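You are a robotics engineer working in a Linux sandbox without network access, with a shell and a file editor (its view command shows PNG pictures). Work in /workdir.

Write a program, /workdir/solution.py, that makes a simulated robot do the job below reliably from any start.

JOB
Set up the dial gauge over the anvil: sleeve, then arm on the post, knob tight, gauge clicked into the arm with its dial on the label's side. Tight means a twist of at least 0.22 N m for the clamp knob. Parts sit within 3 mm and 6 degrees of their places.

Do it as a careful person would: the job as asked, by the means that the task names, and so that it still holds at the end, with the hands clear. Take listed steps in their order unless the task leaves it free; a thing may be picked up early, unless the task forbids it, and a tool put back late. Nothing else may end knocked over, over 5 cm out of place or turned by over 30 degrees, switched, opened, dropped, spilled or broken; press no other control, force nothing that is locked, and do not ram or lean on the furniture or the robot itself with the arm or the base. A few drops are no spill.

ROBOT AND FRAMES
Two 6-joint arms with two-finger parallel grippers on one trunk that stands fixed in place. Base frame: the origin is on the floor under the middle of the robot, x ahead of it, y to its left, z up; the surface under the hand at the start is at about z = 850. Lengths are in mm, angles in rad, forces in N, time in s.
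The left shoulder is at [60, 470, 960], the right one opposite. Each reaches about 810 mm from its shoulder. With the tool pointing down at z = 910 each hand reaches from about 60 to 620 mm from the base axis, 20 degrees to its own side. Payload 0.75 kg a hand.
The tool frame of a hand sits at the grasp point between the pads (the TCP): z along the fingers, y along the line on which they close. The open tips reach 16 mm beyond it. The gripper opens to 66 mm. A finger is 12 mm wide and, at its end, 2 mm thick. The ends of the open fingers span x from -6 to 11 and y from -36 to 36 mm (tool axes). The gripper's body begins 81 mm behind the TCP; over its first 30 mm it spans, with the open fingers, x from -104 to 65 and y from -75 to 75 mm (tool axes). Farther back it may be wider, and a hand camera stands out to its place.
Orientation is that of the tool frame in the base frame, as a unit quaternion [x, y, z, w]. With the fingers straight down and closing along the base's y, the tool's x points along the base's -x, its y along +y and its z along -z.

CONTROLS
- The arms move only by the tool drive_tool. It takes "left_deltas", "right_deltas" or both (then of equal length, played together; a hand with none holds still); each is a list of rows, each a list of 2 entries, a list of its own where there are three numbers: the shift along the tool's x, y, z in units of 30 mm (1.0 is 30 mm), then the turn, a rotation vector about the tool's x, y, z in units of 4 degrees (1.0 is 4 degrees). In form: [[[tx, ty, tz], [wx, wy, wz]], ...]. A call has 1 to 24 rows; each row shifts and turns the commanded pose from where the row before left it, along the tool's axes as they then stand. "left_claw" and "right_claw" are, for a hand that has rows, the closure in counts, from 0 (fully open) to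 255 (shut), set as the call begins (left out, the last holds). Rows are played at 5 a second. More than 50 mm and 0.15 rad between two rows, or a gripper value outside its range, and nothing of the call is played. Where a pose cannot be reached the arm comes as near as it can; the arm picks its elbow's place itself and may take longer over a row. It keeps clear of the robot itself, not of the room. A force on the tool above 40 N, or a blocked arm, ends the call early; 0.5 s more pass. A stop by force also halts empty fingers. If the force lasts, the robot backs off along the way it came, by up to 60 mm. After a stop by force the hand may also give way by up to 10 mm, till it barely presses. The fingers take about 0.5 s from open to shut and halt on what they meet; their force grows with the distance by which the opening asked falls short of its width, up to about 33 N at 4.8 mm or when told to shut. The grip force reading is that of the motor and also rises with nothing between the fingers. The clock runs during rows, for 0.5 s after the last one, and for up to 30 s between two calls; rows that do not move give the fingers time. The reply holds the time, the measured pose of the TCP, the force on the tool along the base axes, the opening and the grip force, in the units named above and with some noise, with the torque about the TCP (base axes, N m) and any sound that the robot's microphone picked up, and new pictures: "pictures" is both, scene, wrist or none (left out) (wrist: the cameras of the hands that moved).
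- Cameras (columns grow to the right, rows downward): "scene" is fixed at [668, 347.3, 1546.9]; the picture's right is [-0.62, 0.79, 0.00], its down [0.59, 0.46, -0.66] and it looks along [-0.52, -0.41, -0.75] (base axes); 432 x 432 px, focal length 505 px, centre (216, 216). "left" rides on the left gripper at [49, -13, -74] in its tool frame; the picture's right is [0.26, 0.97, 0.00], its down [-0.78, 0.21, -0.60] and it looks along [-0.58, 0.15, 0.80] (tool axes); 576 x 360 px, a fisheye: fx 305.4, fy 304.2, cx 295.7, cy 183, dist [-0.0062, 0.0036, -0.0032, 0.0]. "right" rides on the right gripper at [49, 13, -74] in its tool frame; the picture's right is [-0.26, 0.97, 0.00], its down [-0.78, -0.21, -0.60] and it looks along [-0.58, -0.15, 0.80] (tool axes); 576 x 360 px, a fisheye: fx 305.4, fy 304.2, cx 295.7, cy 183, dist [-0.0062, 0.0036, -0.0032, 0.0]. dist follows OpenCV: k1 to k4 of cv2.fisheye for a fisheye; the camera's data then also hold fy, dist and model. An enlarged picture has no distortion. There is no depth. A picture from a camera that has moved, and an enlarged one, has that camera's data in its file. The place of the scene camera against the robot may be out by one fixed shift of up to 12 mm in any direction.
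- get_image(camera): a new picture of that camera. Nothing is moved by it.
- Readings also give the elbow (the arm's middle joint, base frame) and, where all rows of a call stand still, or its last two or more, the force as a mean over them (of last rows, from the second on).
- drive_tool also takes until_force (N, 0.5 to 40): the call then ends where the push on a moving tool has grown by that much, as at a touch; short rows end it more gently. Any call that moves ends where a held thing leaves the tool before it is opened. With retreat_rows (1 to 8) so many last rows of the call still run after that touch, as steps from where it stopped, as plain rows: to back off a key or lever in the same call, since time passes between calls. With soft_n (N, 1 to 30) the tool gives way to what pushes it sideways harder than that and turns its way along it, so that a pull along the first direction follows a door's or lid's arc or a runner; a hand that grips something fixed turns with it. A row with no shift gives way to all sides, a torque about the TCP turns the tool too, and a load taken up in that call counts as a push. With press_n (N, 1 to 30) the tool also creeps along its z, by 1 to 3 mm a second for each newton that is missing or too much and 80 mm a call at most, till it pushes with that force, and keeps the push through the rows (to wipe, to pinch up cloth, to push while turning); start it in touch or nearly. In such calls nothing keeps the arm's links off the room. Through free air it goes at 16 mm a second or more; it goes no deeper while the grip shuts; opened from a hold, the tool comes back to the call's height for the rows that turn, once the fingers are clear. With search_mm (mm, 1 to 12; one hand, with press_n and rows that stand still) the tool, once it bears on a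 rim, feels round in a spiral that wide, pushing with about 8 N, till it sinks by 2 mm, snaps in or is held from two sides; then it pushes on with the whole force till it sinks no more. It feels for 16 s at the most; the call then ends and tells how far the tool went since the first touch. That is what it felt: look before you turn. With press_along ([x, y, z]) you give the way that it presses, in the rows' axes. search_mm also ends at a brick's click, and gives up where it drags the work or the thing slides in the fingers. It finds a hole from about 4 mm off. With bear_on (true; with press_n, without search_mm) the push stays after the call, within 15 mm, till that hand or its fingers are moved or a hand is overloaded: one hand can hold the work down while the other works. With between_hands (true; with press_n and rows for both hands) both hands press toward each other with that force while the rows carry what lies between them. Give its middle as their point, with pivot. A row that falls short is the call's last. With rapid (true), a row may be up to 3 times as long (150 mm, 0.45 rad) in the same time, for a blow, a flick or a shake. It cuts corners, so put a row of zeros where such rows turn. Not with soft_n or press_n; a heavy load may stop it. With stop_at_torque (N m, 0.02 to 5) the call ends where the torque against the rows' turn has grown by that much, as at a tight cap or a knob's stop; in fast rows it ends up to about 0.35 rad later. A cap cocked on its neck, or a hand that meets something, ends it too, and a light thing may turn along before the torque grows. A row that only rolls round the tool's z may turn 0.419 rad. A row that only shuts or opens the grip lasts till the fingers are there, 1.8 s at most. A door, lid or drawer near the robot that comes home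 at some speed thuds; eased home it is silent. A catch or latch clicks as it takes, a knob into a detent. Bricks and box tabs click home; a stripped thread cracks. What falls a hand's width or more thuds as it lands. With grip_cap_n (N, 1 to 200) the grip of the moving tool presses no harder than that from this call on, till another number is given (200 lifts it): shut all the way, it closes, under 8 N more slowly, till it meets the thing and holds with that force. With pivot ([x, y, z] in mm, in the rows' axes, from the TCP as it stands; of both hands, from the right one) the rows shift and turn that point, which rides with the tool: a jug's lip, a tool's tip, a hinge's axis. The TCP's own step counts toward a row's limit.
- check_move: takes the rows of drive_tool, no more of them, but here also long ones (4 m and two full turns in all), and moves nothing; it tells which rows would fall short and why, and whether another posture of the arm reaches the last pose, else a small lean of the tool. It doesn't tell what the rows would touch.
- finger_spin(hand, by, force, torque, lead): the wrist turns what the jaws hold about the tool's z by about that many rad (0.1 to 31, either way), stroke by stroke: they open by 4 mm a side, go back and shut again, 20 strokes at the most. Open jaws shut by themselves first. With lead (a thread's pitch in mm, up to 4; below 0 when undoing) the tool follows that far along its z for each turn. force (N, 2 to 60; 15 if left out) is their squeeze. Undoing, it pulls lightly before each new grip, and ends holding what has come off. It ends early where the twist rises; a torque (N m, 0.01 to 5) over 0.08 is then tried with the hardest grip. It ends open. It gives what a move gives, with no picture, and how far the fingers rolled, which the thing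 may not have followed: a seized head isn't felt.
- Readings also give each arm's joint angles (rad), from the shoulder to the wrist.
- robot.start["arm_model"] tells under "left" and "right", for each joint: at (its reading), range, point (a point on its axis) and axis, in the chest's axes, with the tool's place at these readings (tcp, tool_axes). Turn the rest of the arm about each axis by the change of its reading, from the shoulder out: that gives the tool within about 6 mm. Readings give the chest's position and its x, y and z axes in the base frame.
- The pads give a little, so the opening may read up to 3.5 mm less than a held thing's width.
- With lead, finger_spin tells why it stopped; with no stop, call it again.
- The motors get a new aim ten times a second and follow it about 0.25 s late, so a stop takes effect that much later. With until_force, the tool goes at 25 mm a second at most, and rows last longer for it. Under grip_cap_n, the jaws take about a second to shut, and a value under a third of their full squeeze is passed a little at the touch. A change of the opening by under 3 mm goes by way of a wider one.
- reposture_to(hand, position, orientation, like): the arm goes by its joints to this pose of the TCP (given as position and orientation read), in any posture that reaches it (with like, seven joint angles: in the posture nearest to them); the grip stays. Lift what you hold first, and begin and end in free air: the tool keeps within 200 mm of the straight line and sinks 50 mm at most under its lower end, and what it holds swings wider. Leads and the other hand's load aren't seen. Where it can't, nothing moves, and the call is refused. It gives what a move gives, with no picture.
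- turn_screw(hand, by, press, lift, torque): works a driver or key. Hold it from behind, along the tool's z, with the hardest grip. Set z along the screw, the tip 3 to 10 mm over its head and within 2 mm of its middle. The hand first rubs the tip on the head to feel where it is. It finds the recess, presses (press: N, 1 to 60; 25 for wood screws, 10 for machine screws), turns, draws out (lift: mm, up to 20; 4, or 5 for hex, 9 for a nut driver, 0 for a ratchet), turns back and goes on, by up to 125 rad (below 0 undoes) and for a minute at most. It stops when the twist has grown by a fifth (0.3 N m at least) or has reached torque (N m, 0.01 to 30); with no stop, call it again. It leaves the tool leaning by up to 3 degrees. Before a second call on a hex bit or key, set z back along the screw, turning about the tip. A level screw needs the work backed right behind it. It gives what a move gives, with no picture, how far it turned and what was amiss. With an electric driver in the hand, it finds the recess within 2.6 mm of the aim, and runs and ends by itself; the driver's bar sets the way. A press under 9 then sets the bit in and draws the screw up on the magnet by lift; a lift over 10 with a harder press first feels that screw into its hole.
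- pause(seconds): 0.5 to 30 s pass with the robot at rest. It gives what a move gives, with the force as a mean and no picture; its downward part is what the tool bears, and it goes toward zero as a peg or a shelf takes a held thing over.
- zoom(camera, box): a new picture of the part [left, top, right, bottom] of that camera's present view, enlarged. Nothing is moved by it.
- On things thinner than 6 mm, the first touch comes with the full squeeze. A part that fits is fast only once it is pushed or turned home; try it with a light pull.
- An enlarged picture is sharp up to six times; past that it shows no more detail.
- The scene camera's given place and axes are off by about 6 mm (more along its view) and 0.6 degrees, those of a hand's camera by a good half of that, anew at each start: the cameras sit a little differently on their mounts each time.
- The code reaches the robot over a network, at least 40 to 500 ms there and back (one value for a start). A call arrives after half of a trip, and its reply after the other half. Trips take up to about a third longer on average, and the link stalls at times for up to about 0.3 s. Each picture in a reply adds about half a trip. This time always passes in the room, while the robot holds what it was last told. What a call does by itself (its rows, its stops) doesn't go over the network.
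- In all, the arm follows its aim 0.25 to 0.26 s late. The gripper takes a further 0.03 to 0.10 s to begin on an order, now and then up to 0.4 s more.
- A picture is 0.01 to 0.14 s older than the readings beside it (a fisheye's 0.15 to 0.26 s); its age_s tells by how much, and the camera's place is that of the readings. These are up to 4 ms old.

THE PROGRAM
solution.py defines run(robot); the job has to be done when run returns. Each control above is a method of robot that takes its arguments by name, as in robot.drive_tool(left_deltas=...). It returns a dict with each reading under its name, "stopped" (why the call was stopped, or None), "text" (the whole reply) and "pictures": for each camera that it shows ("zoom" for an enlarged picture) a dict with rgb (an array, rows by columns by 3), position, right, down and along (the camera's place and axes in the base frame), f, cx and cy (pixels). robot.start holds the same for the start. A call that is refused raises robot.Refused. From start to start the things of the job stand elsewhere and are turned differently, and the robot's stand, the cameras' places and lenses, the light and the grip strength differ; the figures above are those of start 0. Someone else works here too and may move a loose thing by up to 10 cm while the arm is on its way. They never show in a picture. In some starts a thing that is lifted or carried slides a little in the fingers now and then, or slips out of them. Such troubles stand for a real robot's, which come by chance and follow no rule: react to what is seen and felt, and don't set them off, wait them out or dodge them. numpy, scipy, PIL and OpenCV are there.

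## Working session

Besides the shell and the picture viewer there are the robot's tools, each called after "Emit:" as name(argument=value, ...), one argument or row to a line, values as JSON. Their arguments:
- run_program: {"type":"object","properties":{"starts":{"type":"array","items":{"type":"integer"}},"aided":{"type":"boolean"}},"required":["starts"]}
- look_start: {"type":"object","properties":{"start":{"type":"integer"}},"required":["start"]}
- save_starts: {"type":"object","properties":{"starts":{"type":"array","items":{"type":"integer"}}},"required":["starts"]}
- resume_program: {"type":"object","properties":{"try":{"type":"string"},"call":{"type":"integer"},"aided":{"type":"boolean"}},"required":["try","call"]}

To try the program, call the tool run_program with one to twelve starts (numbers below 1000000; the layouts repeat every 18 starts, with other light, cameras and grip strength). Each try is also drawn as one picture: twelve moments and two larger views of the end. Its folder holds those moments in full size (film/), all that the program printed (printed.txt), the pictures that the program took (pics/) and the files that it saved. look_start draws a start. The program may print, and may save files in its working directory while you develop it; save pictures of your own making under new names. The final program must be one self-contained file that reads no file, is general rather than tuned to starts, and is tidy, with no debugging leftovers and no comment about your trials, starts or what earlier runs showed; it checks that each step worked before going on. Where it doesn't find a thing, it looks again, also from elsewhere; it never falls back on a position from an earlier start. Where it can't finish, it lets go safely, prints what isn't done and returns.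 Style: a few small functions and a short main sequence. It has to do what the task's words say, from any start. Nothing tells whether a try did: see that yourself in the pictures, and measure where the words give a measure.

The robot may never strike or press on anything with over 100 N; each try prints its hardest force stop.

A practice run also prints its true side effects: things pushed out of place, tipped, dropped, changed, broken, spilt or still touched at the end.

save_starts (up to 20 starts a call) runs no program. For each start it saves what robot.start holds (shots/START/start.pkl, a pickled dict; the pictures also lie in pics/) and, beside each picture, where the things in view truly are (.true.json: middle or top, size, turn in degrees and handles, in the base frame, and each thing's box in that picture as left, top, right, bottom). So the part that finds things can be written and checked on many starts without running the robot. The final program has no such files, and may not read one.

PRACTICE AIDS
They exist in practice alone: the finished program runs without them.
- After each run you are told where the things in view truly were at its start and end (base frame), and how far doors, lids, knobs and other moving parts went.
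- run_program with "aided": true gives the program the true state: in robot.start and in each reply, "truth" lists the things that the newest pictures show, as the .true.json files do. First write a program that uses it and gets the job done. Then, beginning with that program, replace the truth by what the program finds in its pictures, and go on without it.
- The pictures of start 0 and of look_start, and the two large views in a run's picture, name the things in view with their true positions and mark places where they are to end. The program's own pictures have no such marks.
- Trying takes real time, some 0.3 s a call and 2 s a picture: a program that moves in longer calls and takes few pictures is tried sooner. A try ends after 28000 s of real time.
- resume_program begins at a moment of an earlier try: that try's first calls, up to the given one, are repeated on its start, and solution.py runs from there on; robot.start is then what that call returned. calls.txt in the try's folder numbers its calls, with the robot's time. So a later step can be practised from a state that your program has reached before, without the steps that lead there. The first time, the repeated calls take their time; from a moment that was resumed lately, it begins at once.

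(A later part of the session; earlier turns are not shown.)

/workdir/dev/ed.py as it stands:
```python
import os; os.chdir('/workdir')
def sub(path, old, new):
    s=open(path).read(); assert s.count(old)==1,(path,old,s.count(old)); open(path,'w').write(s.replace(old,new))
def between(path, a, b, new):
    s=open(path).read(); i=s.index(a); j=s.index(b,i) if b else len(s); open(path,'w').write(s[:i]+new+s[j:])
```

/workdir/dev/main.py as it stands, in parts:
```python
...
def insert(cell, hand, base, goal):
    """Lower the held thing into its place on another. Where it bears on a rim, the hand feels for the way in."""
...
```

Emit:
run_program(
  starts=[0,14,16,2,4,6,5,10,1,12],
  aided=true,
)

```text
start 0: the program ran to its end; ended at 357 s after 110 calls; force stops 0; side effects: none; picture: runs/030_start0/film.png
truly, at the start (base frame, mm): height sleeve middle [428.0, 208.0, 867.0], turned 160.0 degrees; gauge arm middle [261.0, -9.0, 859.0], turned 92.0 degrees; clamp knob middle [412.0, 142.0, 863.0], turned -36.0 degrees; dial gauge middle [317.0, -16.0, 865.0], turned -33.0 degrees; gauge rest middle [390.0, -120.0, 876.0], turned -90.0 degrees; gauge stand middle [405.0, 15.0, 902.0], turned -90.0 degrees; parts scale tare button middle [514.0, 145.0, 869.0], slid to -0.0 (shut 0.0, open 2.0); gap gauge middle [550.0, 348.0, 882.0], turned -82.0 degrees; granite surface plate middle [550.0, 380.0, 865.0], turned -90.0 degrees; parts scale middle [600.0, 200.0, 859.0], turned -90.0 degrees; gauge block middle [547.0, 420.0, 884.0], turned -87.0 degrees; lot card middle [535.0, 35.0, 851.0], turned -86.0 degrees; gauge block middle [574.0, 420.0, 884.0], turned -84.0 degrees; ink pad middle [600.0, -100.0, 858.0], turned -90.0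 degrees; short shim middle [645.0, 364.0, 851.0], turned -93.0 degrees; short shim middle [661.0, 366.0, 851.0], turned -93.0 degrees
truly, at the end (base frame, mm): height sleeve middle [428.0, 208.0, 867.0], turned 160.0 degrees; gauge arm middle [261.0, -9.0, 859.0], turned 92.0 degrees; clamp knob middle [412.0, 142.0, 863.0], turned -36.0 degrees; dial gauge middle [317.0, -16.0, 865.0], turned -33.0 degrees; gauge block middle [547.0, 420.0, 884.0], turned -87.0 degrees; gap gauge middle [550.0, 348.0, 882.0], turned -82.0 degrees; gauge rest middle [390.0, -120.0, 876.0], turned -90.0 degrees; granite surface plate middle [550.0, 380.0, 865.0], turned -90.0 degrees; gauge block middle [574.0, 420.0, 884.0], turned -84.0 degrees; parts scale tare button middle [514.0, 145.0, 869.0], slid to -0.0 (shut 0.0, open 2.0); gauge stand middle [405.0, 15.0, 902.0], turned -90.0 degrees
truly, parts that move: parts scale tare button slides from 0 (shut) to 2 (open) mm: -0 at the start, -0 to -0 on the way, -0 at the end
Giving up, the gauge was not found. Not done: sleeve on the post, arm on the post, knob on its stud, knob tight, gauge clicked into the arm.

start 14: the program crashed; ended at 402 s after 216 calls; force stops 0; side effects: none; picture: runs/030_start14/film.png
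truly, at the start (base frame, mm): height sleeve middle [281.0, -139.0, 867.0], turned -2.0 degrees; gauge arm middle [274.0, -48.0, 859.0], turned -176.0 degrees; clamp knob middle [354.0, 111.0, 863.0], turned 106.0 degrees; dial gauge middle [513.0, -107.0, 860.0], turned -45.0 degrees; gauge rest middle [353.0, -174.0, 876.0], turned -84.0 degrees; gauge stand middle [405.0, -35.0, 902.0], turned -90.0 degrees; parts scale tare button middle [514.0, 95.0, 869.0], slid to -0.0 (shut 0.0, open 2.0); ink pad middle [611.0, -148.0, 858.0], turned -87.0 degrees; lot card middle [535.0, -15.0, 851.0], turned -86.0 degrees; gap gauge middle [550.0, 298.0, 882.0], turned -82.0 degrees; parts scale middle [600.0, 150.0, 859.0], turned -90.0 degrees; granite surface plate middle [550.0, 330.0, 865.0], turned -90.0 degrees; rubber stamp middle [730.0, -160.0, 889.0], turned -90.0 degrees
truly, at the end (base frame, mm): height sleeve middle [404.0, 3.0, 907.0], turned 127.0 degrees; gauge arm middle [404.0, -30.0, 933.0], turned -90.0 degrees; clamp knob middle [404.0, 3.0, 963.0], turned -137.0 degrees; dial gauge middle [513.0, -107.0, 860.0], turned -45.0 degrees; gauge stand middle [404.0, -35.0, 902.0], turned -90.0 degrees; parts scale tare button middle [514.0, 95.0, 869.0], slid to -0.0 (shut 0.0, open 2.0); lot card middle [535.0, -15.0, 851.0], turned -86.0 degrees; gauge rest middle [353.0, -174.0, 876.0], turned -84.0 degrees; parts scale middle [600.0, 150.0, 859.0], turned -90.0 degrees; ink pad middle [611.0, -148.0, 858.0], turned -87.0 degrees; sponge middle [700.0, -20.0, 866.0]; gauge block middle [520.0, 370.0, 884.0], turned -90.0 degrees; gap gauge middle [550.0, 298.0, 882.0], turned -82.0 degrees; gauge block middle [547.0, 370.0, 884.0], turned -87.0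 degrees; granite surface plate middle [550.0, 330.0, 865.0], turned -90.0 degrees; rubber stamp middle [730.0, -160.0, 889.0], turned -90.0 degrees
truly, parts that move: parts scale tare button slides from 0 (shut) to 2 (open) mm: -0 at the start, -0 to -0 on the way, -0 at the end
Done: sleeve on the post.
Done: arm on the post.
Done: knob on its stud.
Traceback (most recent call last):
  File "solution.py", line 4, in run
    main.run(devrun.hook(robot))
    ~~~~~~~~^^^^^^^^^^^^^^^^^^^^
  File "/workdir/dev/main.py", line 1436, in run
    persist(cell, todo[0][1])
    ~~~~~~~^^^^^^^^^^^^^^^^^^
  File "/workdir/dev/main.py", line 1388, in persist
    return step(cell)
  File "/workdir/dev/main.py", line 1423, in clamp
    check_clamp(cell, tighten(cell))
    ~~~~~~~~~~~^^^^^^^^^^^^^^^^^^^^^
  File "/workdir/dev/devrun.py", line 72, in g
    if name in('fit_part','tighten','check_clamp'): save(a[0],name+(a[1].name if len(a)>1 else ''))
                                                                    ^^^^^^^^^
AttributeError: 'Hand' object has no attribute 'name'

start 16: the program crashed; ended at 793 s after 404 calls; force stops 0; side effects: none; picture: runs/030_start16/film.png
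truly, at the start (base frame, mm): height sleeve middle [304.0, -161.0, 867.0], turned 75.0 degrees; gauge arm middle [349.0, 173.0, 859.0], turned 95.0 degrees; clamp knob middle [249.0, -76.0, 863.0], turned 127.0 degrees; dial gauge middle [417.0, -231.0, 913.0], turned -55.0 degrees; gauge rest middle [417.0, -230.0, 876.0], turned -55.0 degrees; gauge stand middle [405.0, -85.0, 902.0], turned -90.0 degrees; parts scale tare button middle [514.0, 45.0, 869.0], slid to -0.0 (shut 0.0, open 2.0); lot card middle [535.0, -65.0, 851.0], turned -86.0 degrees; ink pad middle [600.0, -200.0, 858.0], turned -90.0 degrees; gap gauge middle [550.0, 248.0, 882.0], turned -82.0 degrees; parts scale middle [600.0, 100.0, 859.0], turned -90.0 degrees; gauge block middle [520.0, 320.0, 884.0], turned -90.0 degrees; granite surface plate middle [550.0, 280.0, 865.0], turned -90.0 degrees; gauge block middle [547.0, 320.0, 884.0], turned -87.0 degrees; gauge block middle [574.0, 320.0, 884.0], turned -84.0 degrees
truly, at the end (base frame, mm): height sleeve middle [401.0, -45.0, 907.0], turned -89.0 degrees; gauge arm middle [401.0, -78.0, 934.0], turned -89.0 degrees; clamp knob middle [401.0, -45.0, 956.0], turned 116.0 degrees; dial gauge middle [417.0, -231.0, 913.0], turned -55.0 degrees; gauge stand middle [401.0, -83.0, 902.0], turned -90.0 degrees; parts scale tare button middle [514.0, 45.0, 869.0], slid to -0.0 (shut 0.0, open 2.0); lot card middle [535.0, -65.0, 851.0], turned -86.0 degrees; gauge rest middle [417.0, -230.0, 876.0], turned -55.0 degrees; ink pad middle [600.0, -200.0, 858.0], turned -90.0 degrees; parts scale middle [600.0, 100.0, 859.0], turned -90.0 degrees; sponge middle [700.0, -70.0, 866.0]; gap gauge middle [550.0, 248.0, 882.0], turned -82.0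 degrees; gauge block middle [520.0, 320.0, 884.0], turned -90.0 degrees; gauge block middle [547.0, 320.0, 884.0], turned -87.0 degrees; granite surface plate middle [550.0, 280.0, 865.0], turned -90.0 degrees; rubber stamp middle [730.0, -210.0, 889.0], turned -90.0 degrees
truly, parts that move: parts scale tare button slides from 0 (shut) to 2 (open) mm: -0 at the start, -0 to -0 on the way, -0 at the end
Done: sleeve on the post.
Done: arm on the post.
Done: knob on its stud.
Traceback (most recent call last):
  File "solution.py", line 4, in run
    main.run(devrun.hook(robot))
    ~~~~~~~~^^^^^^^^^^^^^^^^^^^^
  File "/workdir/dev/main.py", line 1436, in run
    persist(cell, todo[0][1])
    ~~~~~~~^^^^^^^^^^^^^^^^^^
  File "/workdir/dev/main.py", line 1388, in persist
    return step(cell)
  File "/workdir/dev/main.py", line 1423, in clamp
    check_clamp(cell, tighten(cell))
    ~~~~~~~~~~~^^^^^^^^^^^^^^^^^^^^^
  File "/workdir/dev/devrun.py", line 72, in g
    if name in('fit_part','tighten','check_clamp'): save(a[0],name+(a[1].name if len(a)>1 else ''))
                                                                    ^^^^^^^^^
AttributeError: 'Hand' object has no attribute 'name'

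start 2: the program crashed; ended at 648 s after 372 calls; force stops 0; side effects: none; picture: runs/030_start2/film.png
truly, at the start (base frame, mm): height sleeve middle [304.0, 110.0, 867.0], turned -25.0 degrees; gauge arm middle [285.0, 21.0, 859.0], turned 20.0 degrees; clamp knob middle [261.0, -82.0, 863.0], turned -175.0 degrees; dial gauge middle [330.0, -111.0, 860.0], turned -179.0 degrees; gauge stand middle [405.0, -85.0, 902.0], turned -90.0 degrees; gauge rest middle [390.0, -220.0, 876.0], turned -90.0 degrees; parts scale tare button middle [514.0, 45.0, 869.0], slid to -0.0 (shut 0.0, open 2.0); lot card middle [535.0, -65.0, 851.0], turned -86.0 degrees; gap gauge middle [550.0, 248.0, 882.0], turned -82.0 degrees; parts scale middle [600.0, 100.0, 859.0], turned -90.0 degrees; granite surface plate middle [550.0, 280.0, 865.0], turned -90.0 degrees; ink pad middle [600.0, -200.0, 858.0], turned -90.0 degrees; gauge block middle [574.0, 320.0, 884.0], turned -84.0 degrees
truly, at the end (base frame, mm): height sleeve middle [405.0, -43.0, 907.0], turned -17.0 degrees; gauge arm middle [402.0, -77.0, 934.0], turned -95.0 degrees; clamp knob middle [404.0, -44.0, 956.0], turned 127.0 degrees; dial gauge middle [330.0, -111.0, 860.0], turned -179.0 degrees; gauge stand middle [403.0, -82.0, 902.0], turned -92.0 degrees; parts scale tare button middle [514.0, 45.0, 869.0], slid to -0.0 (shut 0.0, open 2.0); lot card middle [535.0, -65.0, 851.0], turned -86.0 degrees; gauge rest middle [390.0, -220.0, 876.0], turned -90.0 degrees; ink pad middle [600.0, -200.0, 858.0], turned -90.0 degrees; parts scale middle [600.0, 100.0, 859.0], turned -90.0 degrees; sponge middle [700.0, -70.0, 866.0]; gauge block middle [520.0, 320.0, 884.0], turned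 -90.0 degrees; gap gauge middle [550.0, 248.0, 882.0], turned -82.0 degrees; gauge block middle [547.0, 320.0, 884.0], turned -87.0 degrees; granite surface plate middle [550.0, 280.0, 865.0], turned -90.0 degrees; rubber stamp middle [730.0, -210.0, 889.0], turned -90.0 degrees
truly, parts that move: parts scale tare button slides from 0 (shut) to 2 (open) mm: -0 at the start, -0 to -0 on the way, -0 at the end
Trying again: the sleeve is not where it was.
Done: sleeve on the post.
Done: arm on the post.
Done: knob on its stud.
Traceback (most recent call last):
  File "solution.py", line 4, in run
    main.run(devrun.hook(robot))
    ~~~~~~~~^^^^^^^^^^^^^^^^^^^^
  File "/workdir/dev/main.py", line 1436, in run
    persist(cell, todo[0][1])
    ~~~~~~~^^^^^^^^^^^^^^^^^^
  File "/workdir/dev/main.py", line 1388, in persist
    return step(cell)
  File "/workdir/dev/main.py", line 1423, in clamp
    check_clamp(cell, tighten(cell))
    ~~~~~~~~~~~^^^^^^^^^^^^^^^^^^^^^
  File "/workdir/dev/devrun.py", line 72, in g
    if name in('fit_part','tighten','check_clamp'): save(a[0],name+(a[1].name if len(a)>1 else ''))
                                                                    ^^^^^^^^^
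AttributeError: 'Hand' object has no attribute 'name'

start 4: the program ran to its end; ended at 472 s after 210 calls; force stops 0; side effects: none; picture: runs/030_start4/film.png
truly, at the start (base frame, mm): height sleeve middle [244.0, 59.0, 867.0], turned 91.0 degrees; gauge arm middle [327.0, -90.0, 859.0], turned -93.0 degrees; clamp knob middle [274.0, -74.0, 863.0], turned -169.0 degrees; dial gauge middle [348.0, 19.0, 860.0], turned 93.0 degrees; gauge rest middle [390.0, -220.0, 876.0], turned -90.0 degrees; gauge stand middle [405.0, -85.0, 902.0], turned -90.0 degrees; parts scale tare button middle [514.0, 45.0, 869.0], slid to -0.0 (shut 0.0, open 2.0); lot card middle [535.0, -65.0, 851.0], turned -86.0 degrees; ink pad middle [600.0, -200.0, 858.0], turned -90.0 degrees; gap gauge middle [550.0, 248.0, 882.0], turned -82.0 degrees; parts scale middle [600.0, 100.0, 859.0], turned -90.0 degrees; gauge block middle [520.0, 320.0, 884.0], turned -90.0 degrees; granite surface plate middle [550.0, 280.0, 865.0], turned -90.0 degrees; gauge block middle [547.0, 320.0, 884.0], turned -87.0 degrees; gauge block middle [574.0, 320.0, 884.0], turned -84.0 degrees; sponge middle [700.0, -70.0, 866.0]
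truly, at the end (base frame, mm): height sleeve middle [405.0, -47.0, 907.0], turned 60.0 degrees; gauge arm middle [244.0, -86.0, 866.0], turned -63.0 degrees; clamp knob middle [279.0, -43.0, 863.0], turned 172.0 degrees; dial gauge middle [348.0, 19.0, 860.0], turned 93.0 degrees; gauge rest middle [390.0, -220.0, 876.0], turned -90.0 degrees; gauge block middle [547.0, 320.0, 884.0], turned -87.0 degrees; gap gauge middle [550.0, 248.0, 882.0], turned -82.0 degrees; granite surface plate middle [550.0, 280.0, 865.0], turned -90.0 degrees; gauge block middle [574.0, 320.0, 884.0], turned -84.0 degrees; gauge stand middle [405.0, -85.0, 902.0], turned -90.0 degrees
truly, parts that move: parts scale tare button slides from 0 (shut) to 2 (open) mm: -0 at the start, -0 to -0 on the way, -0 at the end
Done: sleeve on the post.
Trying again: the arm slipped out of the right hand.
Giving up, the arm was not found. Not done: arm on the post, knob on its stud, knob tight, gauge clicked into the arm.

start 6: the program crashed; ended at 747 s after 325 calls; force stops 0; side effects: none; picture: runs/030_start6/film.png
truly, at the start (base frame, mm): height sleeve middle [302.0, 0.0, 867.0], turned 97.0 degrees; gauge arm middle [365.0, 232.0, 859.0], turned -106.0 degrees; clamp knob middle [308.0, -56.0, 863.0], turned -112.0 degrees; dial gauge middle [492.0, -29.0, 860.0], turned -33.0 degrees; gauge stand middle [455.0, 115.0, 902.0], turned -90.0 degrees; gauge rest middle [440.0, -20.0, 876.0], turned -90.0 degrees; parts scale tare button middle [564.0, 245.0, 869.0], slid to -0.0 (shut 0.0, open 2.0); lot card middle [585.0, 135.0, 851.0], turned -86.0 degrees; ink pad middle [650.0, 0.0, 858.0], turned -90.0 degrees; parts scale middle [650.0, 300.0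, 859.0], turned -90.0 degrees
truly, at the end (base frame, mm): height sleeve middle [455.0, 152.0, 907.0], turned 40.0 degrees; gauge arm middle [454.0, 119.0, 934.0], turned -92.0 degrees; clamp knob middle [455.0, 152.0, 956.0], turned -126.0 degrees; dial gauge middle [492.0, -29.0, 860.0], turned -33.0 degrees; gauge stand middle [455.0, 114.0, 902.0], turned -90.0 degrees; parts scale tare button middle [564.0, 245.0, 869.0], slid to -0.0 (shut 0.0, open 2.0); lot card middle [585.0, 135.0, 851.0], turned -86.0 degrees; gauge rest middle [440.0, -20.0, 876.0], turned -90.0 degrees; ink pad middle [650.0, 0.0, 858.0], turned -90.0 degrees; parts scale middle [650.0, 300.0, 859.0], turned -90.0 degrees; sponge middle [750.0, 130.0, 866.0]; rubber stamp middle [780.0, -10.0, 889.0], turned -90.0 degrees; granite surface plate middle [600.0, 480.0, 865.0], turned -90.0 degrees; gauge block middle [570.0, 520.0, 884.0], turned -90.0 degrees; short shim middle [695.0, 464.0, 851.0], turned -93.0 degrees; short shim middle [711.0, 466.0, 851.0], turned -93.0 degrees
truly, parts that move: parts scale tare button slides from 0 (shut) to 2 (open) mm: -0 at the start, -0 to -0 on the way, -0 at the end
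Done: sleeve on the post.
Done: arm on the post.
Trying again: the knob is not where it was.
Done: knob on its stud.
Traceback (most recent call last):
  File "solution.py", line 4, in run
    main.run(devrun.hook(robot))
    ~~~~~~~~^^^^^^^^^^^^^^^^^^^^
  File "/workdir/dev/main.py", line 1436, in run
    persist(cell, todo[0][1])
    ~~~~~~~^^^^^^^^^^^^^^^^^^
  File "/workdir/dev/main.py", line 1388, in persist
    return step(cell)
  File "/workdir/dev/main.py", line 1423, in clamp
    check_clamp(cell, tighten(cell))
    ~~~~~~~~~~~^^^^^^^^^^^^^^^^^^^^^
  File "/workdir/dev/devrun.py", line 72, in g
    if name in('fit_part','tighten','check_clamp'): save(a[0],name+(a[1].name if len(a)>1 else ''))
                                                                    ^^^^^^^^^
AttributeError: 'Hand' object has no attribute 'name'

start 5: the program crashed; ended at 687 s after 323 calls; force stops 0; side effects: none; picture: runs/030_start5/film.png
truly, at the start (base frame, mm): height sleeve middle [363.0, 151.0, 867.0], turned 100.0 degrees; gauge arm middle [303.0, 33.0, 859.0], turned -72.0 degrees; clamp knob middle [421.0, 159.0, 863.0], turned 174.0 degrees; dial gauge middle [242.0, -93.0, 860.0], turned 98.0 degrees; gauge rest middle [390.0, -120.0, 876.0], turned -90.0 degrees; gauge stand middle [405.0, 15.0, 902.0], turned -90.0 degrees; parts scale tare button middle [514.0, 145.0, 869.0], slid to -0.0 (shut 0.0, open 2.0); lot card middle [535.0, 35.0, 851.0], turned -86.0 degrees; gap gauge middle [550.0, 348.0, 882.0], turned -82.0 degrees; parts scale middle [600.0, 200.0, 859.0], turned -90.0 degrees; granite surface plate middle [550.0, 380.0, 865.0], turned -90.0 degrees; ink pad middle [600.0, -100.0, 858.0], turned -90.0 degrees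; gauge block middle [547.0, 420.0, 884.0], turned -87.0 degrees; gauge block middle [574.0, 420.0, 884.0], turned -84.0 degrees; short shim middle [645.0, 364.0, 851.0], turned -93.0 degrees
truly, at the end (base frame, mm): height sleeve middle [404.0, 54.0, 907.0], turned 105.0 degrees; gauge arm middle [403.0, 21.0, 934.0], turned -91.0 degrees; clamp knob middle [404.0, 54.0, 956.0], turned 144.0 degrees; dial gauge middle [242.0, -93.0, 860.0], turned 98.0 degrees; gauge stand middle [404.0, 16.0, 902.0], turned -89.0 degrees; parts scale tare button middle [514.0, 145.0, 869.0], slid to -0.0 (shut 0.0, open 2.0); lot card middle [535.0, 35.0, 851.0], turned -86.0 degrees; gauge rest middle [390.0, -120.0, 876.0], turned -90.0 degrees; ink pad middle [600.0, -100.0, 858.0], turned -90.0 degrees; parts scale middle [600.0, 200.0, 859.0], turned -90.0 degrees; sponge middle [700.0, 30.0, 866.0]; gap gauge middle [550.0, 348.0, 882.0], turned -82.0 degrees; granite surface plate middle [550.0, 380.0, 865.0], turned -90.0 degrees; rubber stamp middle [730.0, -110.0, 889.0], turned -90.0 degrees; gauge block middle [547.0, 420.0, 884.0], turned -87.0 degrees; gauge block middle [574.0, 420.0, 884.0], turned -84.0 degrees
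truly, parts that move: parts scale tare button slides from 0 (shut) to 2 (open) mm: -0 at the start, -0 to -0 on the way, -0 at the end
Done: sleeve on the post.
Done: arm on the post.
Done: knob on its stud.
Traceback (most recent call last):
  File "solution.py", line 4, in run
    main.run(devrun.hook(robot))
    ~~~~~~~~^^^^^^^^^^^^^^^^^^^^
  File "/workdir/dev/main.py", line 1436, in run
    persist(cell, todo[0][1])
    ~~~~~~~^^^^^^^^^^^^^^^^^^
  File "/workdir/dev/main.py", line 1388, in persist
    return step(cell)
  File "/workdir/dev/main.py", line 1423, in clamp
    check_clamp(cell, tighten(cell))
    ~~~~~~~~~~~^^^^^^^^^^^^^^^^^^^^^
  File "/workdir/dev/devrun.py", line 72, in g
    if name in('fit_part','tighten','check_clamp'): save(a[0],name+(a[1].name if len(a)>1 else ''))
                                                                    ^^^^^^^^^
AttributeError: 'Hand' object has no attribute 'name'

start 10: the program ran to its end; ended at 162 s after 63 calls; force stops 0; side effects: none; picture: runs/030_start10/film.png
truly, at the start (base frame, mm): height sleeve middle [328.0, 149.0, 867.0], turned 77.0 degrees; gauge arm middle [334.0, 22.0, 859.0], turned 116.0 degrees; clamp knob middle [315.0, -122.0, 863.0], turned -39.0 degrees; dial gauge middle [444.0, 102.0, 860.0], turned -144.0 degrees; gauge rest middle [440.0, -170.0, 876.0], turned -90.0 degrees; gauge stand middle [455.0, -35.0, 902.0], turned -90.0 degrees; parts scale tare button middle [564.0, 95.0, 869.0], slid to -0.0 (shut 0.0, open 2.0); gap gauge middle [600.0, 298.0, 882.0], turned -82.0 degrees; gauge block middle [570.0, 370.0, 884.0], turned -90.0 degrees; lot card middle [585.0, -15.0, 851.0], turned -86.0 degrees; granite surface plate middle [600.0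, 330.0, 865.0], turned -90.0 degrees; parts scale middle [650.0, 150.0, 859.0], turned -90.0 degrees; gauge block middle [597.0, 370.0, 884.0], turned -87.0 degrees; gauge block middle [624.0, 370.0, 884.0], turned -84.0 degrees; ink pad middle [650.0, -150.0, 858.0], turned -90.0 degrees
truly, at the end (base frame, mm): height sleeve middle [456.0, 3.0, 907.0], turned 179.0 degrees; gauge arm middle [334.0, 22.0, 859.0], turned 116.0 degrees; clamp knob middle [315.0, -122.0, 863.0], turned -39.0 degrees; dial gauge middle [444.0, 102.0, 860.0], turned -144.0 degrees; gauge rest middle [440.0, -170.0, 876.0], turned -90.0 degrees; gauge block middle [570.0, 370.0, 884.0], turned -90.0 degrees; gauge block middle [597.0, 370.0, 884.0], turned -87.0 degrees; gap gauge middle [600.0, 298.0, 882.0], turned -82.0 degrees; granite surface plate middle [600.0, 330.0, 865.0], turned -90.0 degrees; gauge block middle [624.0, 370.0, 884.0], turned -84.0 degrees
truly, parts that move: parts scale tare button slides from 0 (shut) to 2 (open) mm: -0 at the start, -0 to -0 on the way, -0 at the end
Done: sleeve on the post.
Giving up, neither hand can take the arm. Not done: arm on the post, knob on its stud, knob tight, gauge clicked into the arm.

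start 1: the program crashed; ended at 647 s after 308 calls; force stops 0; side effects: none; picture: runs/030_start1/film.png
truly, at the start (base frame, mm): height sleeve middle [421.0, 125.0, 867.0], turned -27.0 degrees; gauge arm middle [326.0, -88.0, 859.0], turned 55.0 degrees; clamp knob middle [289.0, -174.0, 863.0], turned -8.0 degrees; dial gauge middle [449.0, -22.0, 860.0], turned -104.0 degrees; gauge stand middle [455.0, -135.0, 902.0], turned -90.0 degrees; gauge rest middle [440.0, -270.0, 876.0], turned -90.0 degrees; parts scale tare button middle [564.0, -5.0, 869.0], slid to -0.0 (shut 0.0, open 2.0); lot card middle [585.0, -115.0, 851.0], turned -86.0 degrees; gap gauge middle [600.0, 198.0, 882.0], turned -82.0 degrees; ink pad middle [650.0, -250.0, 858.0], turned -90.0 degrees; gauge block middle [570.0, 270.0, 884.0], turned -90.0 degrees; granite surface plate middle [600.0, 230.0, 865.0], turned -90.0 degrees; parts scale middle [650.0, 50.0, 859.0], turned -90.0 degrees; gauge block middle [597.0, 270.0, 884.0], turned -87.0 degrees; gauge block middle [624.0, 270.0, 884.0], turned -84.0 degrees
truly, at the end (base frame, mm): height sleeve middle [443.0, -97.0, 907.0], turned -9.0 degrees; gauge arm middle [445.0, -130.0, 934.0], turned -85.0 degrees; clamp knob middle [442.0, -97.0, 956.0], turned -78.0 degrees; dial gauge middle [449.0, -22.0, 860.0], turned -104.0 degrees; gauge stand middle [447.0, -135.0, 902.0], turned -84.0 degrees; parts scale tare button middle [564.0, -5.0, 869.0], slid to -0.0 (shut 0.0, open 2.0); lot card middle [585.0, -115.0, 851.0], turned -86.0 degrees; gauge rest middle [440.0, -270.0, 876.0], turned -90.0 degrees; ink pad middle [650.0, -250.0, 858.0], turned -90.0 degrees; parts scale middle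 [650.0, 50.0, 859.0], turned -90.0 degrees; sponge middle [750.0, -120.0, 866.0]; gap gauge middle [600.0, 198.0, 882.0], turned -82.0 degrees; granite surface plate middle [600.0, 230.0, 865.0], turned -90.0 degrees; gauge block middle [570.0, 270.0, 884.0], turned -90.0 degrees; gauge block middle [597.0, 270.0, 884.0], turned -87.0 degrees; gauge block middle [624.0, 270.0, 884.0], turned -84.0 degrees
truly, parts that move: parts scale tare button slides from 0 (shut) to 2 (open) mm: -0 at the start, -0 to -0 on the way, -0 at the end
Done: sleeve on the post.
Done: arm on the post.
Done: knob on its stud.
Traceback (most recent call last):
  File "solution.py", line 4, in run
    main.run(devrun.hook(robot))
    ~~~~~~~~^^^^^^^^^^^^^^^^^^^^
  File "/workdir/dev/main.py", line 1436, in run
    persist(cell, todo[0][1])
    ~~~~~~~^^^^^^^^^^^^^^^^^^
  File "/workdir/dev/main.py", line 1388, in persist
    return step(cell)
  File "/workdir/dev/main.py", line 1423, in clamp
    check_clamp(cell, tighten(cell))
    ~~~~~~~~~~~^^^^^^^^^^^^^^^^^^^^^
  File "/workdir/dev/devrun.py", line 72, in g
    if name in('fit_part','tighten','check_clamp'): save(a[0],name+(a[1].name if len(a)>1 else ''))
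                                                                    ^^^^^^^^^
AttributeError: 'Hand' object has no attribute 'name'

start 12: the program crashed; ended at 762 s after 412 calls; force stops 0; side effects: none; picture: runs/030_start12/film.png
truly, at the start (base frame, mm): height sleeve middle [280.0, 14.0, 867.0], turned 97.0 degrees; gauge arm middle [413.0, 104.0, 859.0], turned -55.0 degrees; clamp knob middle [286.0, -152.0, 863.0], turned -132.0 degrees; dial gauge middle [441.0, -178.0, 860.0], turned -24.0 degrees; gauge rest middle [390.0, -170.0, 876.0], turned -90.0 degrees; gauge stand middle [405.0, -35.0, 902.0], turned -90.0 degrees; parts scale tare button middle [514.0, 95.0, 869.0], slid to -0.0 (shut 0.0, open 2.0); lot card middle [535.0, -15.0, 851.0], turned -86.0 degrees; ink pad middle [600.0, -150.0, 858.0], turned -90.0 degrees; gap gauge middle [550.0, 298.0, 882.0], turned -82.0 degrees; parts scale middle [600.0, 150.0, 859.0], turned -90.0 degrees; granite surface plate middle [550.0, 330.0, 865.0], turned -90.0 degrees
truly, at the end (base frame, mm): height sleeve middle [404.0, 4.0, 907.0], turned 13.0 degrees; gauge arm middle [402.0, -30.0, 934.0], turned -93.0 degrees; clamp knob middle [403.0, 4.0, 956.0], turned -172.0 degrees; dial gauge middle [441.0, -178.0, 860.0], turned -24.0 degrees; gauge stand middle [403.0, -34.0, 902.0], turned -91.0 degrees; parts scale tare button middle [514.0, 95.0, 869.0], slid to -0.0 (shut 0.0, open 2.0); lot card middle [535.0, -15.0, 851.0], turned -86.0 degrees; gauge rest middle [390.0, -170.0, 876.0], turned -90.0 degrees; ink pad middle [600.0, -150.0, 858.0], turned -90.0 degrees; parts scale middle [600.0, 150.0, 859.0], turned -90.0 degrees; sponge middle [700.0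, -20.0, 866.0]; gauge block middle [520.0, 370.0, 884.0], turned -90.0 degrees; gap gauge middle [550.0, 298.0, 882.0], turned -82.0 degrees; gauge block middle [547.0, 370.0, 884.0], turned -87.0 degrees; granite surface plate middle [550.0, 330.0, 865.0], turned -90.0 degrees; short shim middle [645.0, 314.0, 851.0], turned -93.0 degrees
truly, parts that move: parts scale tare button slides from 0 (shut) to 2 (open) mm: -0 at the start, -0 to -0 on the way, -0 at the end
Done: sleeve on the post.
Done: arm on the post.
Done: knob on its stud.
Traceback (most recent call last):
  File "solution.py", line 4, in run
    main.run(devrun.hook(robot))
    ~~~~~~~~^^^^^^^^^^^^^^^^^^^^
  File "/workdir/dev/main.py", line 1436, in run
    persist(cell, todo[0][1])
    ~~~~~~~^^^^^^^^^^^^^^^^^^
  File "/workdir/dev/main.py", line 1388, in persist
    return step(cell)
  File "/workdir/dev/main.py", line 1423, in clamp
    check_clamp(cell, tighten(cell))
    ~~~~~~~~~~~^^^^^^^^^^^^^^^^^^^^^
  File "/workdir/dev/devrun.py", line 72, in g
    if name in('fit_part','tighten','check_clamp'): save(a[0],name+(a[1].name if len(a)>1 else ''))
                                                                    ^^^^^^^^^
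AttributeError: 'Hand' object has no attribute 'name'
```

```bash
cd /workdir; python3 - <<'E'
import sys; sys.path.insert(0,'/workdir/dev')
from ed import *
sub('dev/devrun.py',"name+(a[1].name if len(a)>1 else '')","name+(getattr(a[1],'name','') if len(a)>1 else '')")
E
awk 'NR%6==1' tmp/mon.txt | tr '\n' ';'; echo; export OMP_NUM_THREADS=1; python3 dev/knobstat.py 030 | cut -c1-200; grep -h "until_force" runs/030*/out.txt | cut -c1-200 | sed 's/stopped in/ST/' | head -4;  grep -h -A2 "until_force" runs/030*/out.txt | grep -o "err \[[^]]*\]\|stopped in row ." | paste -s | sed 's/err //g; s/\t/ /g' | cut -c1-1500; grep -h "cpu" runs/030_start{16,12,0,6}/out.txt | awk '{print $2,$NF}' | paste -s
```

```text
23:43:03 324 0.79 0;23:45:03 616 0.45 12;23:47:03 1316 7.27 30;23:49:04 1210 3.47 30;23:51:04 1139 1.76 27;23:53:04 1104 1.78 27;23:55:04 1057 0.84 24;23:57:04 858 0.46 18;23:59:05 864 0.19 18;00:01:05 536 0.11 6;00:03:05 438 0.03 3;00:05:05 345 0.09 0;
030_start1 right 0.0 turns 6.11 sim 646 s tq [0.07, 0.17, 0.1, 0.1, 0.16, 0.45, 0.53] idle sd 0.053 max 0.15
    -1,0,1 -2,0,2 -3,0,2 -4,0,3 -5,0,4 -6,1,5 -8,0,6 -8,0,6 -8,0,6 -8,0,6
030_start12 right 34.0 turns 5.96 sim 760 s tq [0.08, 0.13, 0.14, 0.08, -0.02, 0.04, 0.59] idle sd 0.117 max 0.35
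    0,0,0 0,0,0 0,0,0 0,0,0 0,0,0 0,0,0 -1,1,-1 -1,1,-1 -1,1,-1 -1,1,-1 -1,1,-1 -1,1,-1 -1,1,-1 -1,1,-1 -1,1,-1 -1,1,-1 -2,1,-1 -2,1,-1 -2,1,-1 -2,1,-1
030_start14 right 34.0 turns 0.97 sim 401 s tq [0.22, 0.28, 0.08, 0.18, 0.28, 0.23, 0.41] idle sd 0.091 max 0.21
    0,0,0 -1,0,0 -1,0,0
030_start16 right 10.0 turns 6.03 sim 791 s tq [0.23, 0.38, 0.38, 0.4, 0.38, 0.42, 0.61] idle sd 0.055 max 0.16
    0,0,0 0,0,0 0,0,0 -1,0,0 -1,0,0 -1,0,0 -1,0,0 -1,0,0 -1,1,-1 -1,1,-1 -3,2,1 -3,2,1 -3,2,0 -4,2,1 -4,2,1 -4,2,0
030_start2 right 10.0 turns 6.10 sim 648 s tq [0.06, 0.01, 0.19, 0.26, 0.32, 0.32, 0.43] idle sd 0.055 max 0.20
    0,0,-1 -1,0,-1 -1,0,-1 -1,0,-1 -1,0,-1 -1,0,-1 -1,1,-1 -1,1,-1 -1,1,-1 -1,1,-1 -1,1,-1 -1,1,-1 -1,1,-1 -1,2,-1 -1,2,-1 -2,2,-2 -2,2,-2
030_start5 left 0.0 turns 6.11 sim 685 s tq [0.12, 0.16, 0.13, 0.15, 0.22, -0.06, 0.7] idle sd 0.066 max 0.32
    0,0,0 0,0,0 0,0,0 0,0,0 0,0,0 0,1,0 0,1,0 0,1,1 0,1,1 -1,1,1 -1,1,1
030_start6 left 0.0 turns 6.10 sim 744 s tq [0.12, 0.15, 0.11, 0.1, 0.13, 0.25, 0.59] idle sd 0.037 max 0.28
    0,0,0 0,0,0 0,0,0 0,0,0 0,0,0 0,-1,0 0,0,0 0,-1,0 0,-1,0 0,-1,0
[42]    drive r 6 {'until_force': 0.8} [ 452.5 -110.5  911.1] err [ 0.0 -0.0 -0.0] F [0.4 0.3 1.5] tq -0.01 w 32.5 ST row 3 (right hand): the force on the tool changed by as much as was asked;
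[90]    drive r 6 {'until_force': 0.8} [ 457.5 -101.2  943.7] err [ 0.0 -0.0  0.0] F [-9.3 -7.8 -5.8] tq -0.07 w 31.2 ST row 2 (right hand): the force on the tool changed by as much as was ask
[122]    drive r 6 {'until_force': 0.8} [ 460.7 -101.3  976.4] err [0.0 0.0 0.0] F [-1.9 -1.7 -1.2] tq -0.08 w 32.2 ST row 3 (right hand): the force on the tool changed by as much as was asked
[153]    drive r 6 {'until_force': 0.8} [410.9   4.4 975.9] err [ 0.0  0.0 -0.0] F [ -6.1 -12.1  -6.3] tq 0.02 w 32.4 ST row 2 (right hand): the force on the tool changed by as much as was ask
[ 0.0 -0.0 -0.0] stopped in row 3 [-0.1 -0.6 -0.5] [-1.5 -1.0 -2.7] [ 0.0 -0.0  0.0] stopped in row 2 [-0.1 -0.7  0.3] [ 0.1 -0.6 -5.1] [0.0 0.0 0.0] stopped in row 3 [-0.4 -0.5  0.0] [-1.7 -1.6 -4.9] [ 0.0  0.0 -0.0] stopped in row 2 [ 0.2 -0.4  0.8] [ 0.5  1.1 -5.4] [ 0.0 -0.0 -0.0] stopped in row 3 [-0.3 -0.6 -0.4] [-0.1 -1.2 -2.2] [-0.0  0.0  0.0] stopped in row 2 [-0.8 -0.8  0.1] [ 0.1  0.5 -4.9] [0.0 0.0 0.0] stopped in row 2 [ 0.2  0.2 -4.3] [-0.6  0.6 -4.0] [-0.0 -0.0  0.0] stopped in row 2 [-0.5  0.2  0.0] [-0.2 -0.8 -3.1] [ 0.0 -0.0  0.0] stopped in row 3 [-0.4  1.0 -0.3] [-0.2  0.4 -2.6] [ 0.0  0.0 -0.0] stopped in row 3 [ 0.2 -0.4  0.1] [-0.2  0.6 -3.3] [ 0.0  0.0 -0.0] stopped in row 2 [-0.8  0.2 -0.0] [-0.5  0.5 -3.1] [-0.0 -0.0 -0.0] stopped in row 2 [ 0.3 -0.2 -0.0] [ 0.8 -2.3  7.4] [ 0.0 -0.0  0.0] stopped in row 3 [-0.7 -0.1  0.1] [-0.4 -0.3 -2.7] [-0.0  0.0  0.0] stopped in row 3 [ 0.3  0.1 -0.1] [-0.0 -0.6 -0.9] [ 0.0 -0.0  0.0] stopped in row 3 [-0.3  0.4  0.2] [ 0.1  0.4 -1.7] [-0.0 -0.0  0.0] stopped in row 3 [ 0.5 -0.9 -3.0] [-0.7  0.3 -4.0] [ 0.0 -0.0 -0.0] stopped in row 3 [ 0.2  0.3 -0.0] [ 0.7 -0.3 -1.3] [ 0.0 -0.0  0.0] stopped in row 3 [0.2 0.4 0.1] [-0.5  1.1 -2.3] [0.0 0.0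 0.0] stopped in row 2 [0.1 0.1 0.1] [-0.7  1.1 -1.8]
sleeve 108	arm 113	knob 119	sleeve 40	arm 45	knob 54	sleeve 49	arm 54	knob 61	knob 65
```

```bash
cd /workdir && cat > dev/v.sh <<'E'
# compact log view: sh dev/v.sh RUN from to
grep -v "drive . [0-9]*  \[.*[0-9]  $" runs/$1/out.txt | awk -F'[][]' -v a=$2 -v b=$3 '$2>=a && $2<=b' | sed 's/  */ /g; s/stopped in row/ST/' | cut -c1-${4:-170}
E
echo == 0; sh dev/v.sh 030_start0 0 110 | grep "scan . gauge" | cut -c1-60 | paste - - - ; echo == 4; sh dev/v.sh 030_start4 45 125; echo == 14; awk -F'[][]' '$2>=186' runs/030_start14/out.txt | cut -c1-120 | tail -32
```

```text
== 0
[10] scan l gauge 0.47 - hint [641.1 -66.9] 10s	[10] scan r gauge 0.16 - hint [641.1 -66.9] 19s	[15] scan l gauge 0.00 - hint [641.1 -66.9] 9s
[18] scan l gauge 0.14 - hint [641.1 -66.9] 9s	[23] scan r gauge 0.27 - hint [641.1 -66.9] 8s	[28] scan l gauge 0.00 - hint [641.1 -66.9] 7s
[33] scan r gauge 0.05 - hint [641.1 -66.9] 4s	[38] scan l gauge 0.00 - hint [ 606.1 -105.2] 6s	[43] scan r gauge 0.00 - hint [ 606.1 -105.2] 3s
[48] scan l gauge 0.19 - hint [311.1 -38.6] 6s	[53] scan r gauge 0.17 - hint [311.1 -38.6] 6s	[58] scan l gauge 0.01 - hint [311.1 -38.6] 5s
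[63] scan r gauge 0.19 - hint [311.1 -38.6] 7s	[66] scan r gauge 0.15 - hint [311.1 -38.6] 6s	[71] scan l gauge 0.16 - hint [308.7 -40.8] 8s
[74] scan l gauge 0.11 - hint [308.7 -40.8] 6s	[79] scan r gauge 0.20 - hint [ 625.0 -110.5] 5s	[82] scan r gauge 0.20 - hint [548.3 399.6] 7s
[87] scan l gauge 0.00 - hint [548.3 399.6] 3s	[90] scan l gauge 0.11 - hint [ 557.0 -111.1] 7s	[95] scan r gauge 0.26 - hint [ 557.0 -111.1] 5s
[98] scan r gauge 0.11 - hint [ 557.0 -111.1] 4s	[103] scan l gauge 0.11 - hint [ 551.3 -108.6] 7s	[108] scan r gauge 0.05 - hint [ 551.3 -108.6] 4s
== 4
[49] see r stand 0.70 84 [-4.6 10.8 -4.5 0.8 0.1 -0.4] 
[49] see r sleeve 0.71 272 [ -0.0 -10.0 0.4 1.4 -0.4 -0.5] 
[49] see r sleeve 0.72 272 [-0.7 -2.2 0.5 1.4 -0.5 -0.1] 
[49] see r knob 0.84 153 [ 2.3 -8.5 -1.2 0.2 -0.2 0.1] 
[49] see r gauge out of view
[54] see r sleeve 0.70 266 [-0.4 -0.6 0.9 0.0 -0.1 0.0] 
[63] see r sleeve 0.56 253 [-0.5 -1.1 1.3 -0.0 -0.3 0.1] 
[63] INSERT right stand
[66] see r sleeve 0.57 254 [-0.1 -0.2 -0.3 0.2 0.2 0.1] 
[66] see r stand 0.85 534 [ 2.5 -7.3 3.2 -0.1 -0.1 0.1] 
[70] see r sleeve 0.66 253 [ 0.3 0.4 0.5 0.8 -1.0 0.1] 
[70] see r stand 0.85 188 [-0.8 -0.3 -0.1 -0.5 -0.3 0.4] 
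[70] LINE_UP right stand
[74] see r sleeve 0.67 253 [-0.0 -0.1 -0.3 0.2 -0.1 0.1] 
[74] see r stand 0.78 243 [ 0.3 -0.1 -0.3 0.0 0.1 0.1] 
[74] miss 1.1 up 0.4 ang 0.3
[77] see r sleeve 0.66 253 [-0.0 0.0 -0.0 0.2 0.1 0.1] 
[77] see r stand 0.78 241 [ 0.0 -0.1 0.0 -0.0 -0.0 0.0] 
[77] miss 0.8 up 0.8 ang 0.5
[78] drive r 23 {'press_n': 4} [404.3 -49.8 942.7] err [ 0.2 -0.8 -26.4] F [-1.6 0.2 5.7] tq -0.09 w 32.4 
[78] miss 0.6 up 29.6 ang 0.7
[79] drive r 8 {'press_n': 8, 'search_mm': 3} [404.2 -49.8 912.5] err [-0.0 -0.0 0.0] F [0.6 1.3 2.0] tq 0.01 w 32.4 ST 8 (right hand): it sank and bears again, or is hel
[79] miss 0.7 up -0.6 ang 0.9
[80] see r sleeve 0.73 125 [-0.0 -0.1 -0.0 0.1 0.2 0.0] 
[80] see r stand 0.65 353 [ 0.2 0.4 -0.1 0.1 0.2 0.4] 
[80] miss 0.3 up -0.6 ang 1.0
[80] RELEASE right
[83] INSPECT right sleeve
[86] see r stand 0.76 462 [-0.2 -0.3 -0.2 0.1 -0.4 -0.5] 
[86] see r sleeve 0.76 113 [-1.2 -0.2 0.3 0.3 -0.7 0.0] 
[86] seated True [ -0.1 -0.0 -0.3 0.4 0.3 -30.0] true [405.0, -47.0, 907.0] yaw 60.0 tilt 0
[86] FIT_PART arm
[86] checkpoint fit_partarm
[86] NEXT_MOVE arm
[86] arm right -50 open 30 at [329.0 -55.9 850.0] tool z [-0.0 -0.0 -1.0] -> None [ 260.0 -160.0 850.0] [-0.0 -0.0 -1.0] cpu 49
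[86] PICK
[89] see r stand 0.94 115 [ 0.4 1.5 0.6 0.6 -0.4 1.3] 
[89] see r arm 0.88 325 [-0.4 -1.2 -0.2 0.2 0.4 -0.1] 
[89] see r arm 0.88 325 [ 0.6 -0.2 -0.2 0.2 0.6 0.0] 
[89] see r knob 0.77 123 [-2.6 6.8 -1.5 0.0 0.5 -0.3] 
[89] see r gauge out of view
[93] see r arm 0.82 326 [ 0.4 0.0 0.2 -0.4 -0.1 0.0] 
[99] see r arm 0.78 279 [ 0.7 -0.0 -0.1 -0.0 1.3 0.9] 
[99] PUT_DOWN right
[102] see r arm 0.79 279 [-0.1 -0.0 0.0 -0.2 -0.9 -0.0] 
[102] see r stand out of view
[105] drive r 8 {'press_n': 3} [ 260.8 -219.8 870.1] err [ 0.8 1.5 -5.6] F [-0.5 -0.2 7.8] tq -0.09 w 21.2 
[105] RELEASE right
[106] drive r 6 {'until_force': 0.8} [ 260.9 -219.7 870.0] err [-0.0 0.0 0.0] F [ 0.4 -0.7 1.3] tq 0.03 w 21.2 ST 3 (right hand): the force on the tool changed by as much
[108] NEXT_MOVE arm
[108] arm right -7 open 48 at [ 260.9 -158.3 850.6] tool z [-0.0 0.0 -1.0] -> stand [404.7 -45.8 925.0] [ 0.0 -0.0 -1.0] cpu 52
[108] PICK
[111] see r stand out of view
[111] see r arm 0.73 503 [ 0.2 1.4 -1.3 -0.4 0.2 -0.9] 
[111] see r arm 0.73 503 [ 0.4 0.0 -0.8 -0.0 0.4 -0.0] 
[111] see r knob out of view
[114] see r arm 0.72 497 [-0.1 0.1 0.3 0.1 0.1 0.3] 
[120] see r arm 0.70 449 [ 0.9 -1.2 0.2 0.4 0.8 -0.7] 
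[120] INSERT right stand
[121] drive r 14 [ 277.7 -140.1 1025.8] err [0.0 0.0 0.0] F [4.4 6.4 1.7] tq 0.08 w 0.0 ST 9 (right hand): the held thing left the tool; the commanded pose is now the mea
[121] TROUBLE insert the arm slipped out of the right hand
[121] TROUBLE fit_part the arm slipped out of the right hand
[121] BACK_OFF
[122] FIND arm
[125] see r stand 0.83 767 [ 0.8 -0.4 -0.8 0.0 -0.8 -1.5] 
[125] scan r arm 0.20 - hint [ 279.7 -137.7] 5s
== 14
[187]    drive r 19  [407.1  -2.4 971.4] err [-0.2 -0.4 -2.5] F [-10.4  -9.2  -1.8] tq -0.09 w 49.4  
[188]   see r stand 0.73 328 [ 0.2  0.6  0.5  0.1 -0.1  0.3] 
[189]    drive r 6  [407.9  -0.3 974.2] err [0.2 0.9 0.3] F [12.2 12.3  1.0] tq -0.07 w 49.4  
[190]    drive r 4  [406.6  -1.0 974.4] err [-1.1  0.2  0.5] F [-0.7  0.8  1.0] tq 0.09 w 32.3  
[191]    drive r 5  [406.1  -1.4 973.7] err [-0.5  0.1  5.8] F [7.8 7.9 1.4] tq -0.03 w 32.3  
[192]    drive r 5  [405.9  -1.8 972.4] err [ 0.5 -0.5  4.6] F [8.2 8.9 2.0] tq 0.04 w 32.3  
[193]    drive r 5  [404.5  -2.4 971.5] err [-0.1 -2.0  3.8] F [ -7.2 -10.9   1.8] tq 0.03 w 32.2  
[194]    drive r 3  [404.3  -2.2 971.0] err [-0.1 -2.4  3.4] F [ -7.4 -14.0   2.2] tq 0.13 w 32.2  
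[195]    drive r 4  [404.0  -2.9 970.9] err [-0.4 -3.1  3.3] F [-2.5 -4.9 -1.1] tq -0.06 w 49.2  
[196]    drive r 19  [406.6  -1.8 970.3] err [-1.1 -0.6 -3.2] F [-11.1  -9.9  -2.9] tq -0.08 w 49.2  
[197]   see r stand 0.77 324 [-1.9 -0.6  0.2 -0.0  0.1  1.0] 
[198]    drive r 6  [405.6  -2.9 970.9] err [-0.1 -1.1 -2.6] F [ 3.5  4.5 -3.1] tq -0.03 w 49.2  
[199]    drive r 6  [404.8  -1.5 975.5] err [-0.9  0.3  2.0] F [9.1 9.8 0.6] tq -0.05 w 49.2  
[200]    drive r 6  [405.6  -2.2 974.6] err [-0.1 -0.4  1.1] F [13.2 12.2  1.4] tq -0.10 w 49.2  
[201]    drive r 4  [405.5  -2.3 974.7] err [-0.2 -0.5  1.2] F [ 2.2  4.1 -0.5] tq -0.05 w 32.3  
[202]    drive r 5  [405.3  -2.9 973.9] err [ 0.7 -0.7  6.4] F [7.2 7.1 4.0] tq -0.00 w 32.3  
[203]    drive r 5  [404.4  -2.7 973.0] err [ 1.0 -0.8  5.6] F [5.5 3.5 3.2] tq 0.08 w 32.3  
[204]    drive r 5  [403.8  -2.6 971.7] err [ 1.2 -1.5  4.4] F [ -8.6 -12.9   3.8] tq 0.07 w 32.3  
[205]    drive r 3  [403.5  -2.2 971.2] err [ 1.2 -1.7  4.0] F [ -7.9 -13.5   3.8] tq 0.21 w 32.3  
[205] PULL_TIGHT right
[206]    drive r 1  [403.2  -2.1 971.0] err [ 0.9 -1.8  5.9] F [ -7.8 -13.9   3.5] tq 0.25 w 32.3  
[207]    drive r 1  [403.2  -1.9 971.0] err [ 0.9 -1.7  5.9] F [ -7.9 -14.0   5.0] tq 0.22 w 32.3  
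[208]    drive r 1  [403.1  -1.9 970.9] err [ 0.8 -1.8  5.8] F [ -7.7 -12.6   4.4] tq 0.28 w 32.3  
[209]    drive r 1  [403.2  -1.7 970.8] err [ 0.9 -1.7  5.7] F [ -8.4 -14.7   3.4] tq 0.08 w 32.3  
[210]    drive r 1  [403.1  -1.6 970.8] err [ 0.8 -1.7  5.7] F [ -7.5 -14.0   2.9] tq 0.18 w 32.3  
[211]    drive r 1  [403.1  -1.6 970.8] err [ 0.8 -1.8  5.7] F [ -7.0 -15.0   3.1] tq 0.28 w 32.3  
[212]    drive r 1  [403.4  -1.4 970.8] err [ 1.1 -1.8  5.7] F [ -6.2 -11.4   5.1] tq 0.23 w 32.3  
[213]    drive r 1  [403.4  -1.4 970.8] err [ 1.1 -1.9  5.7] F [ -7.1 -14.5   3.9] tq 0.41 w 32.3  
[214]    drive r 4  [402.8  -2.5 970.8] err [ 0.5 -3.0  5.7] F [-2.9 -9.0 -2.0] tq -0.06 w 49.3  
[215]    drive r 8  [ 404.2    0.4 1019.1] err [ 1.9  0.4 -2.2] F [-1.0  1.0 -4.1] tq -0.02 w 49.3  
[216]    drive r 2  [ 403.2    0.3 1021.8] err [0.9 0.3 0.5] F [-0.6 -1.3 -3.8] tq -0.09 w 49.3  
[216] CHECK_CLAMP right
```

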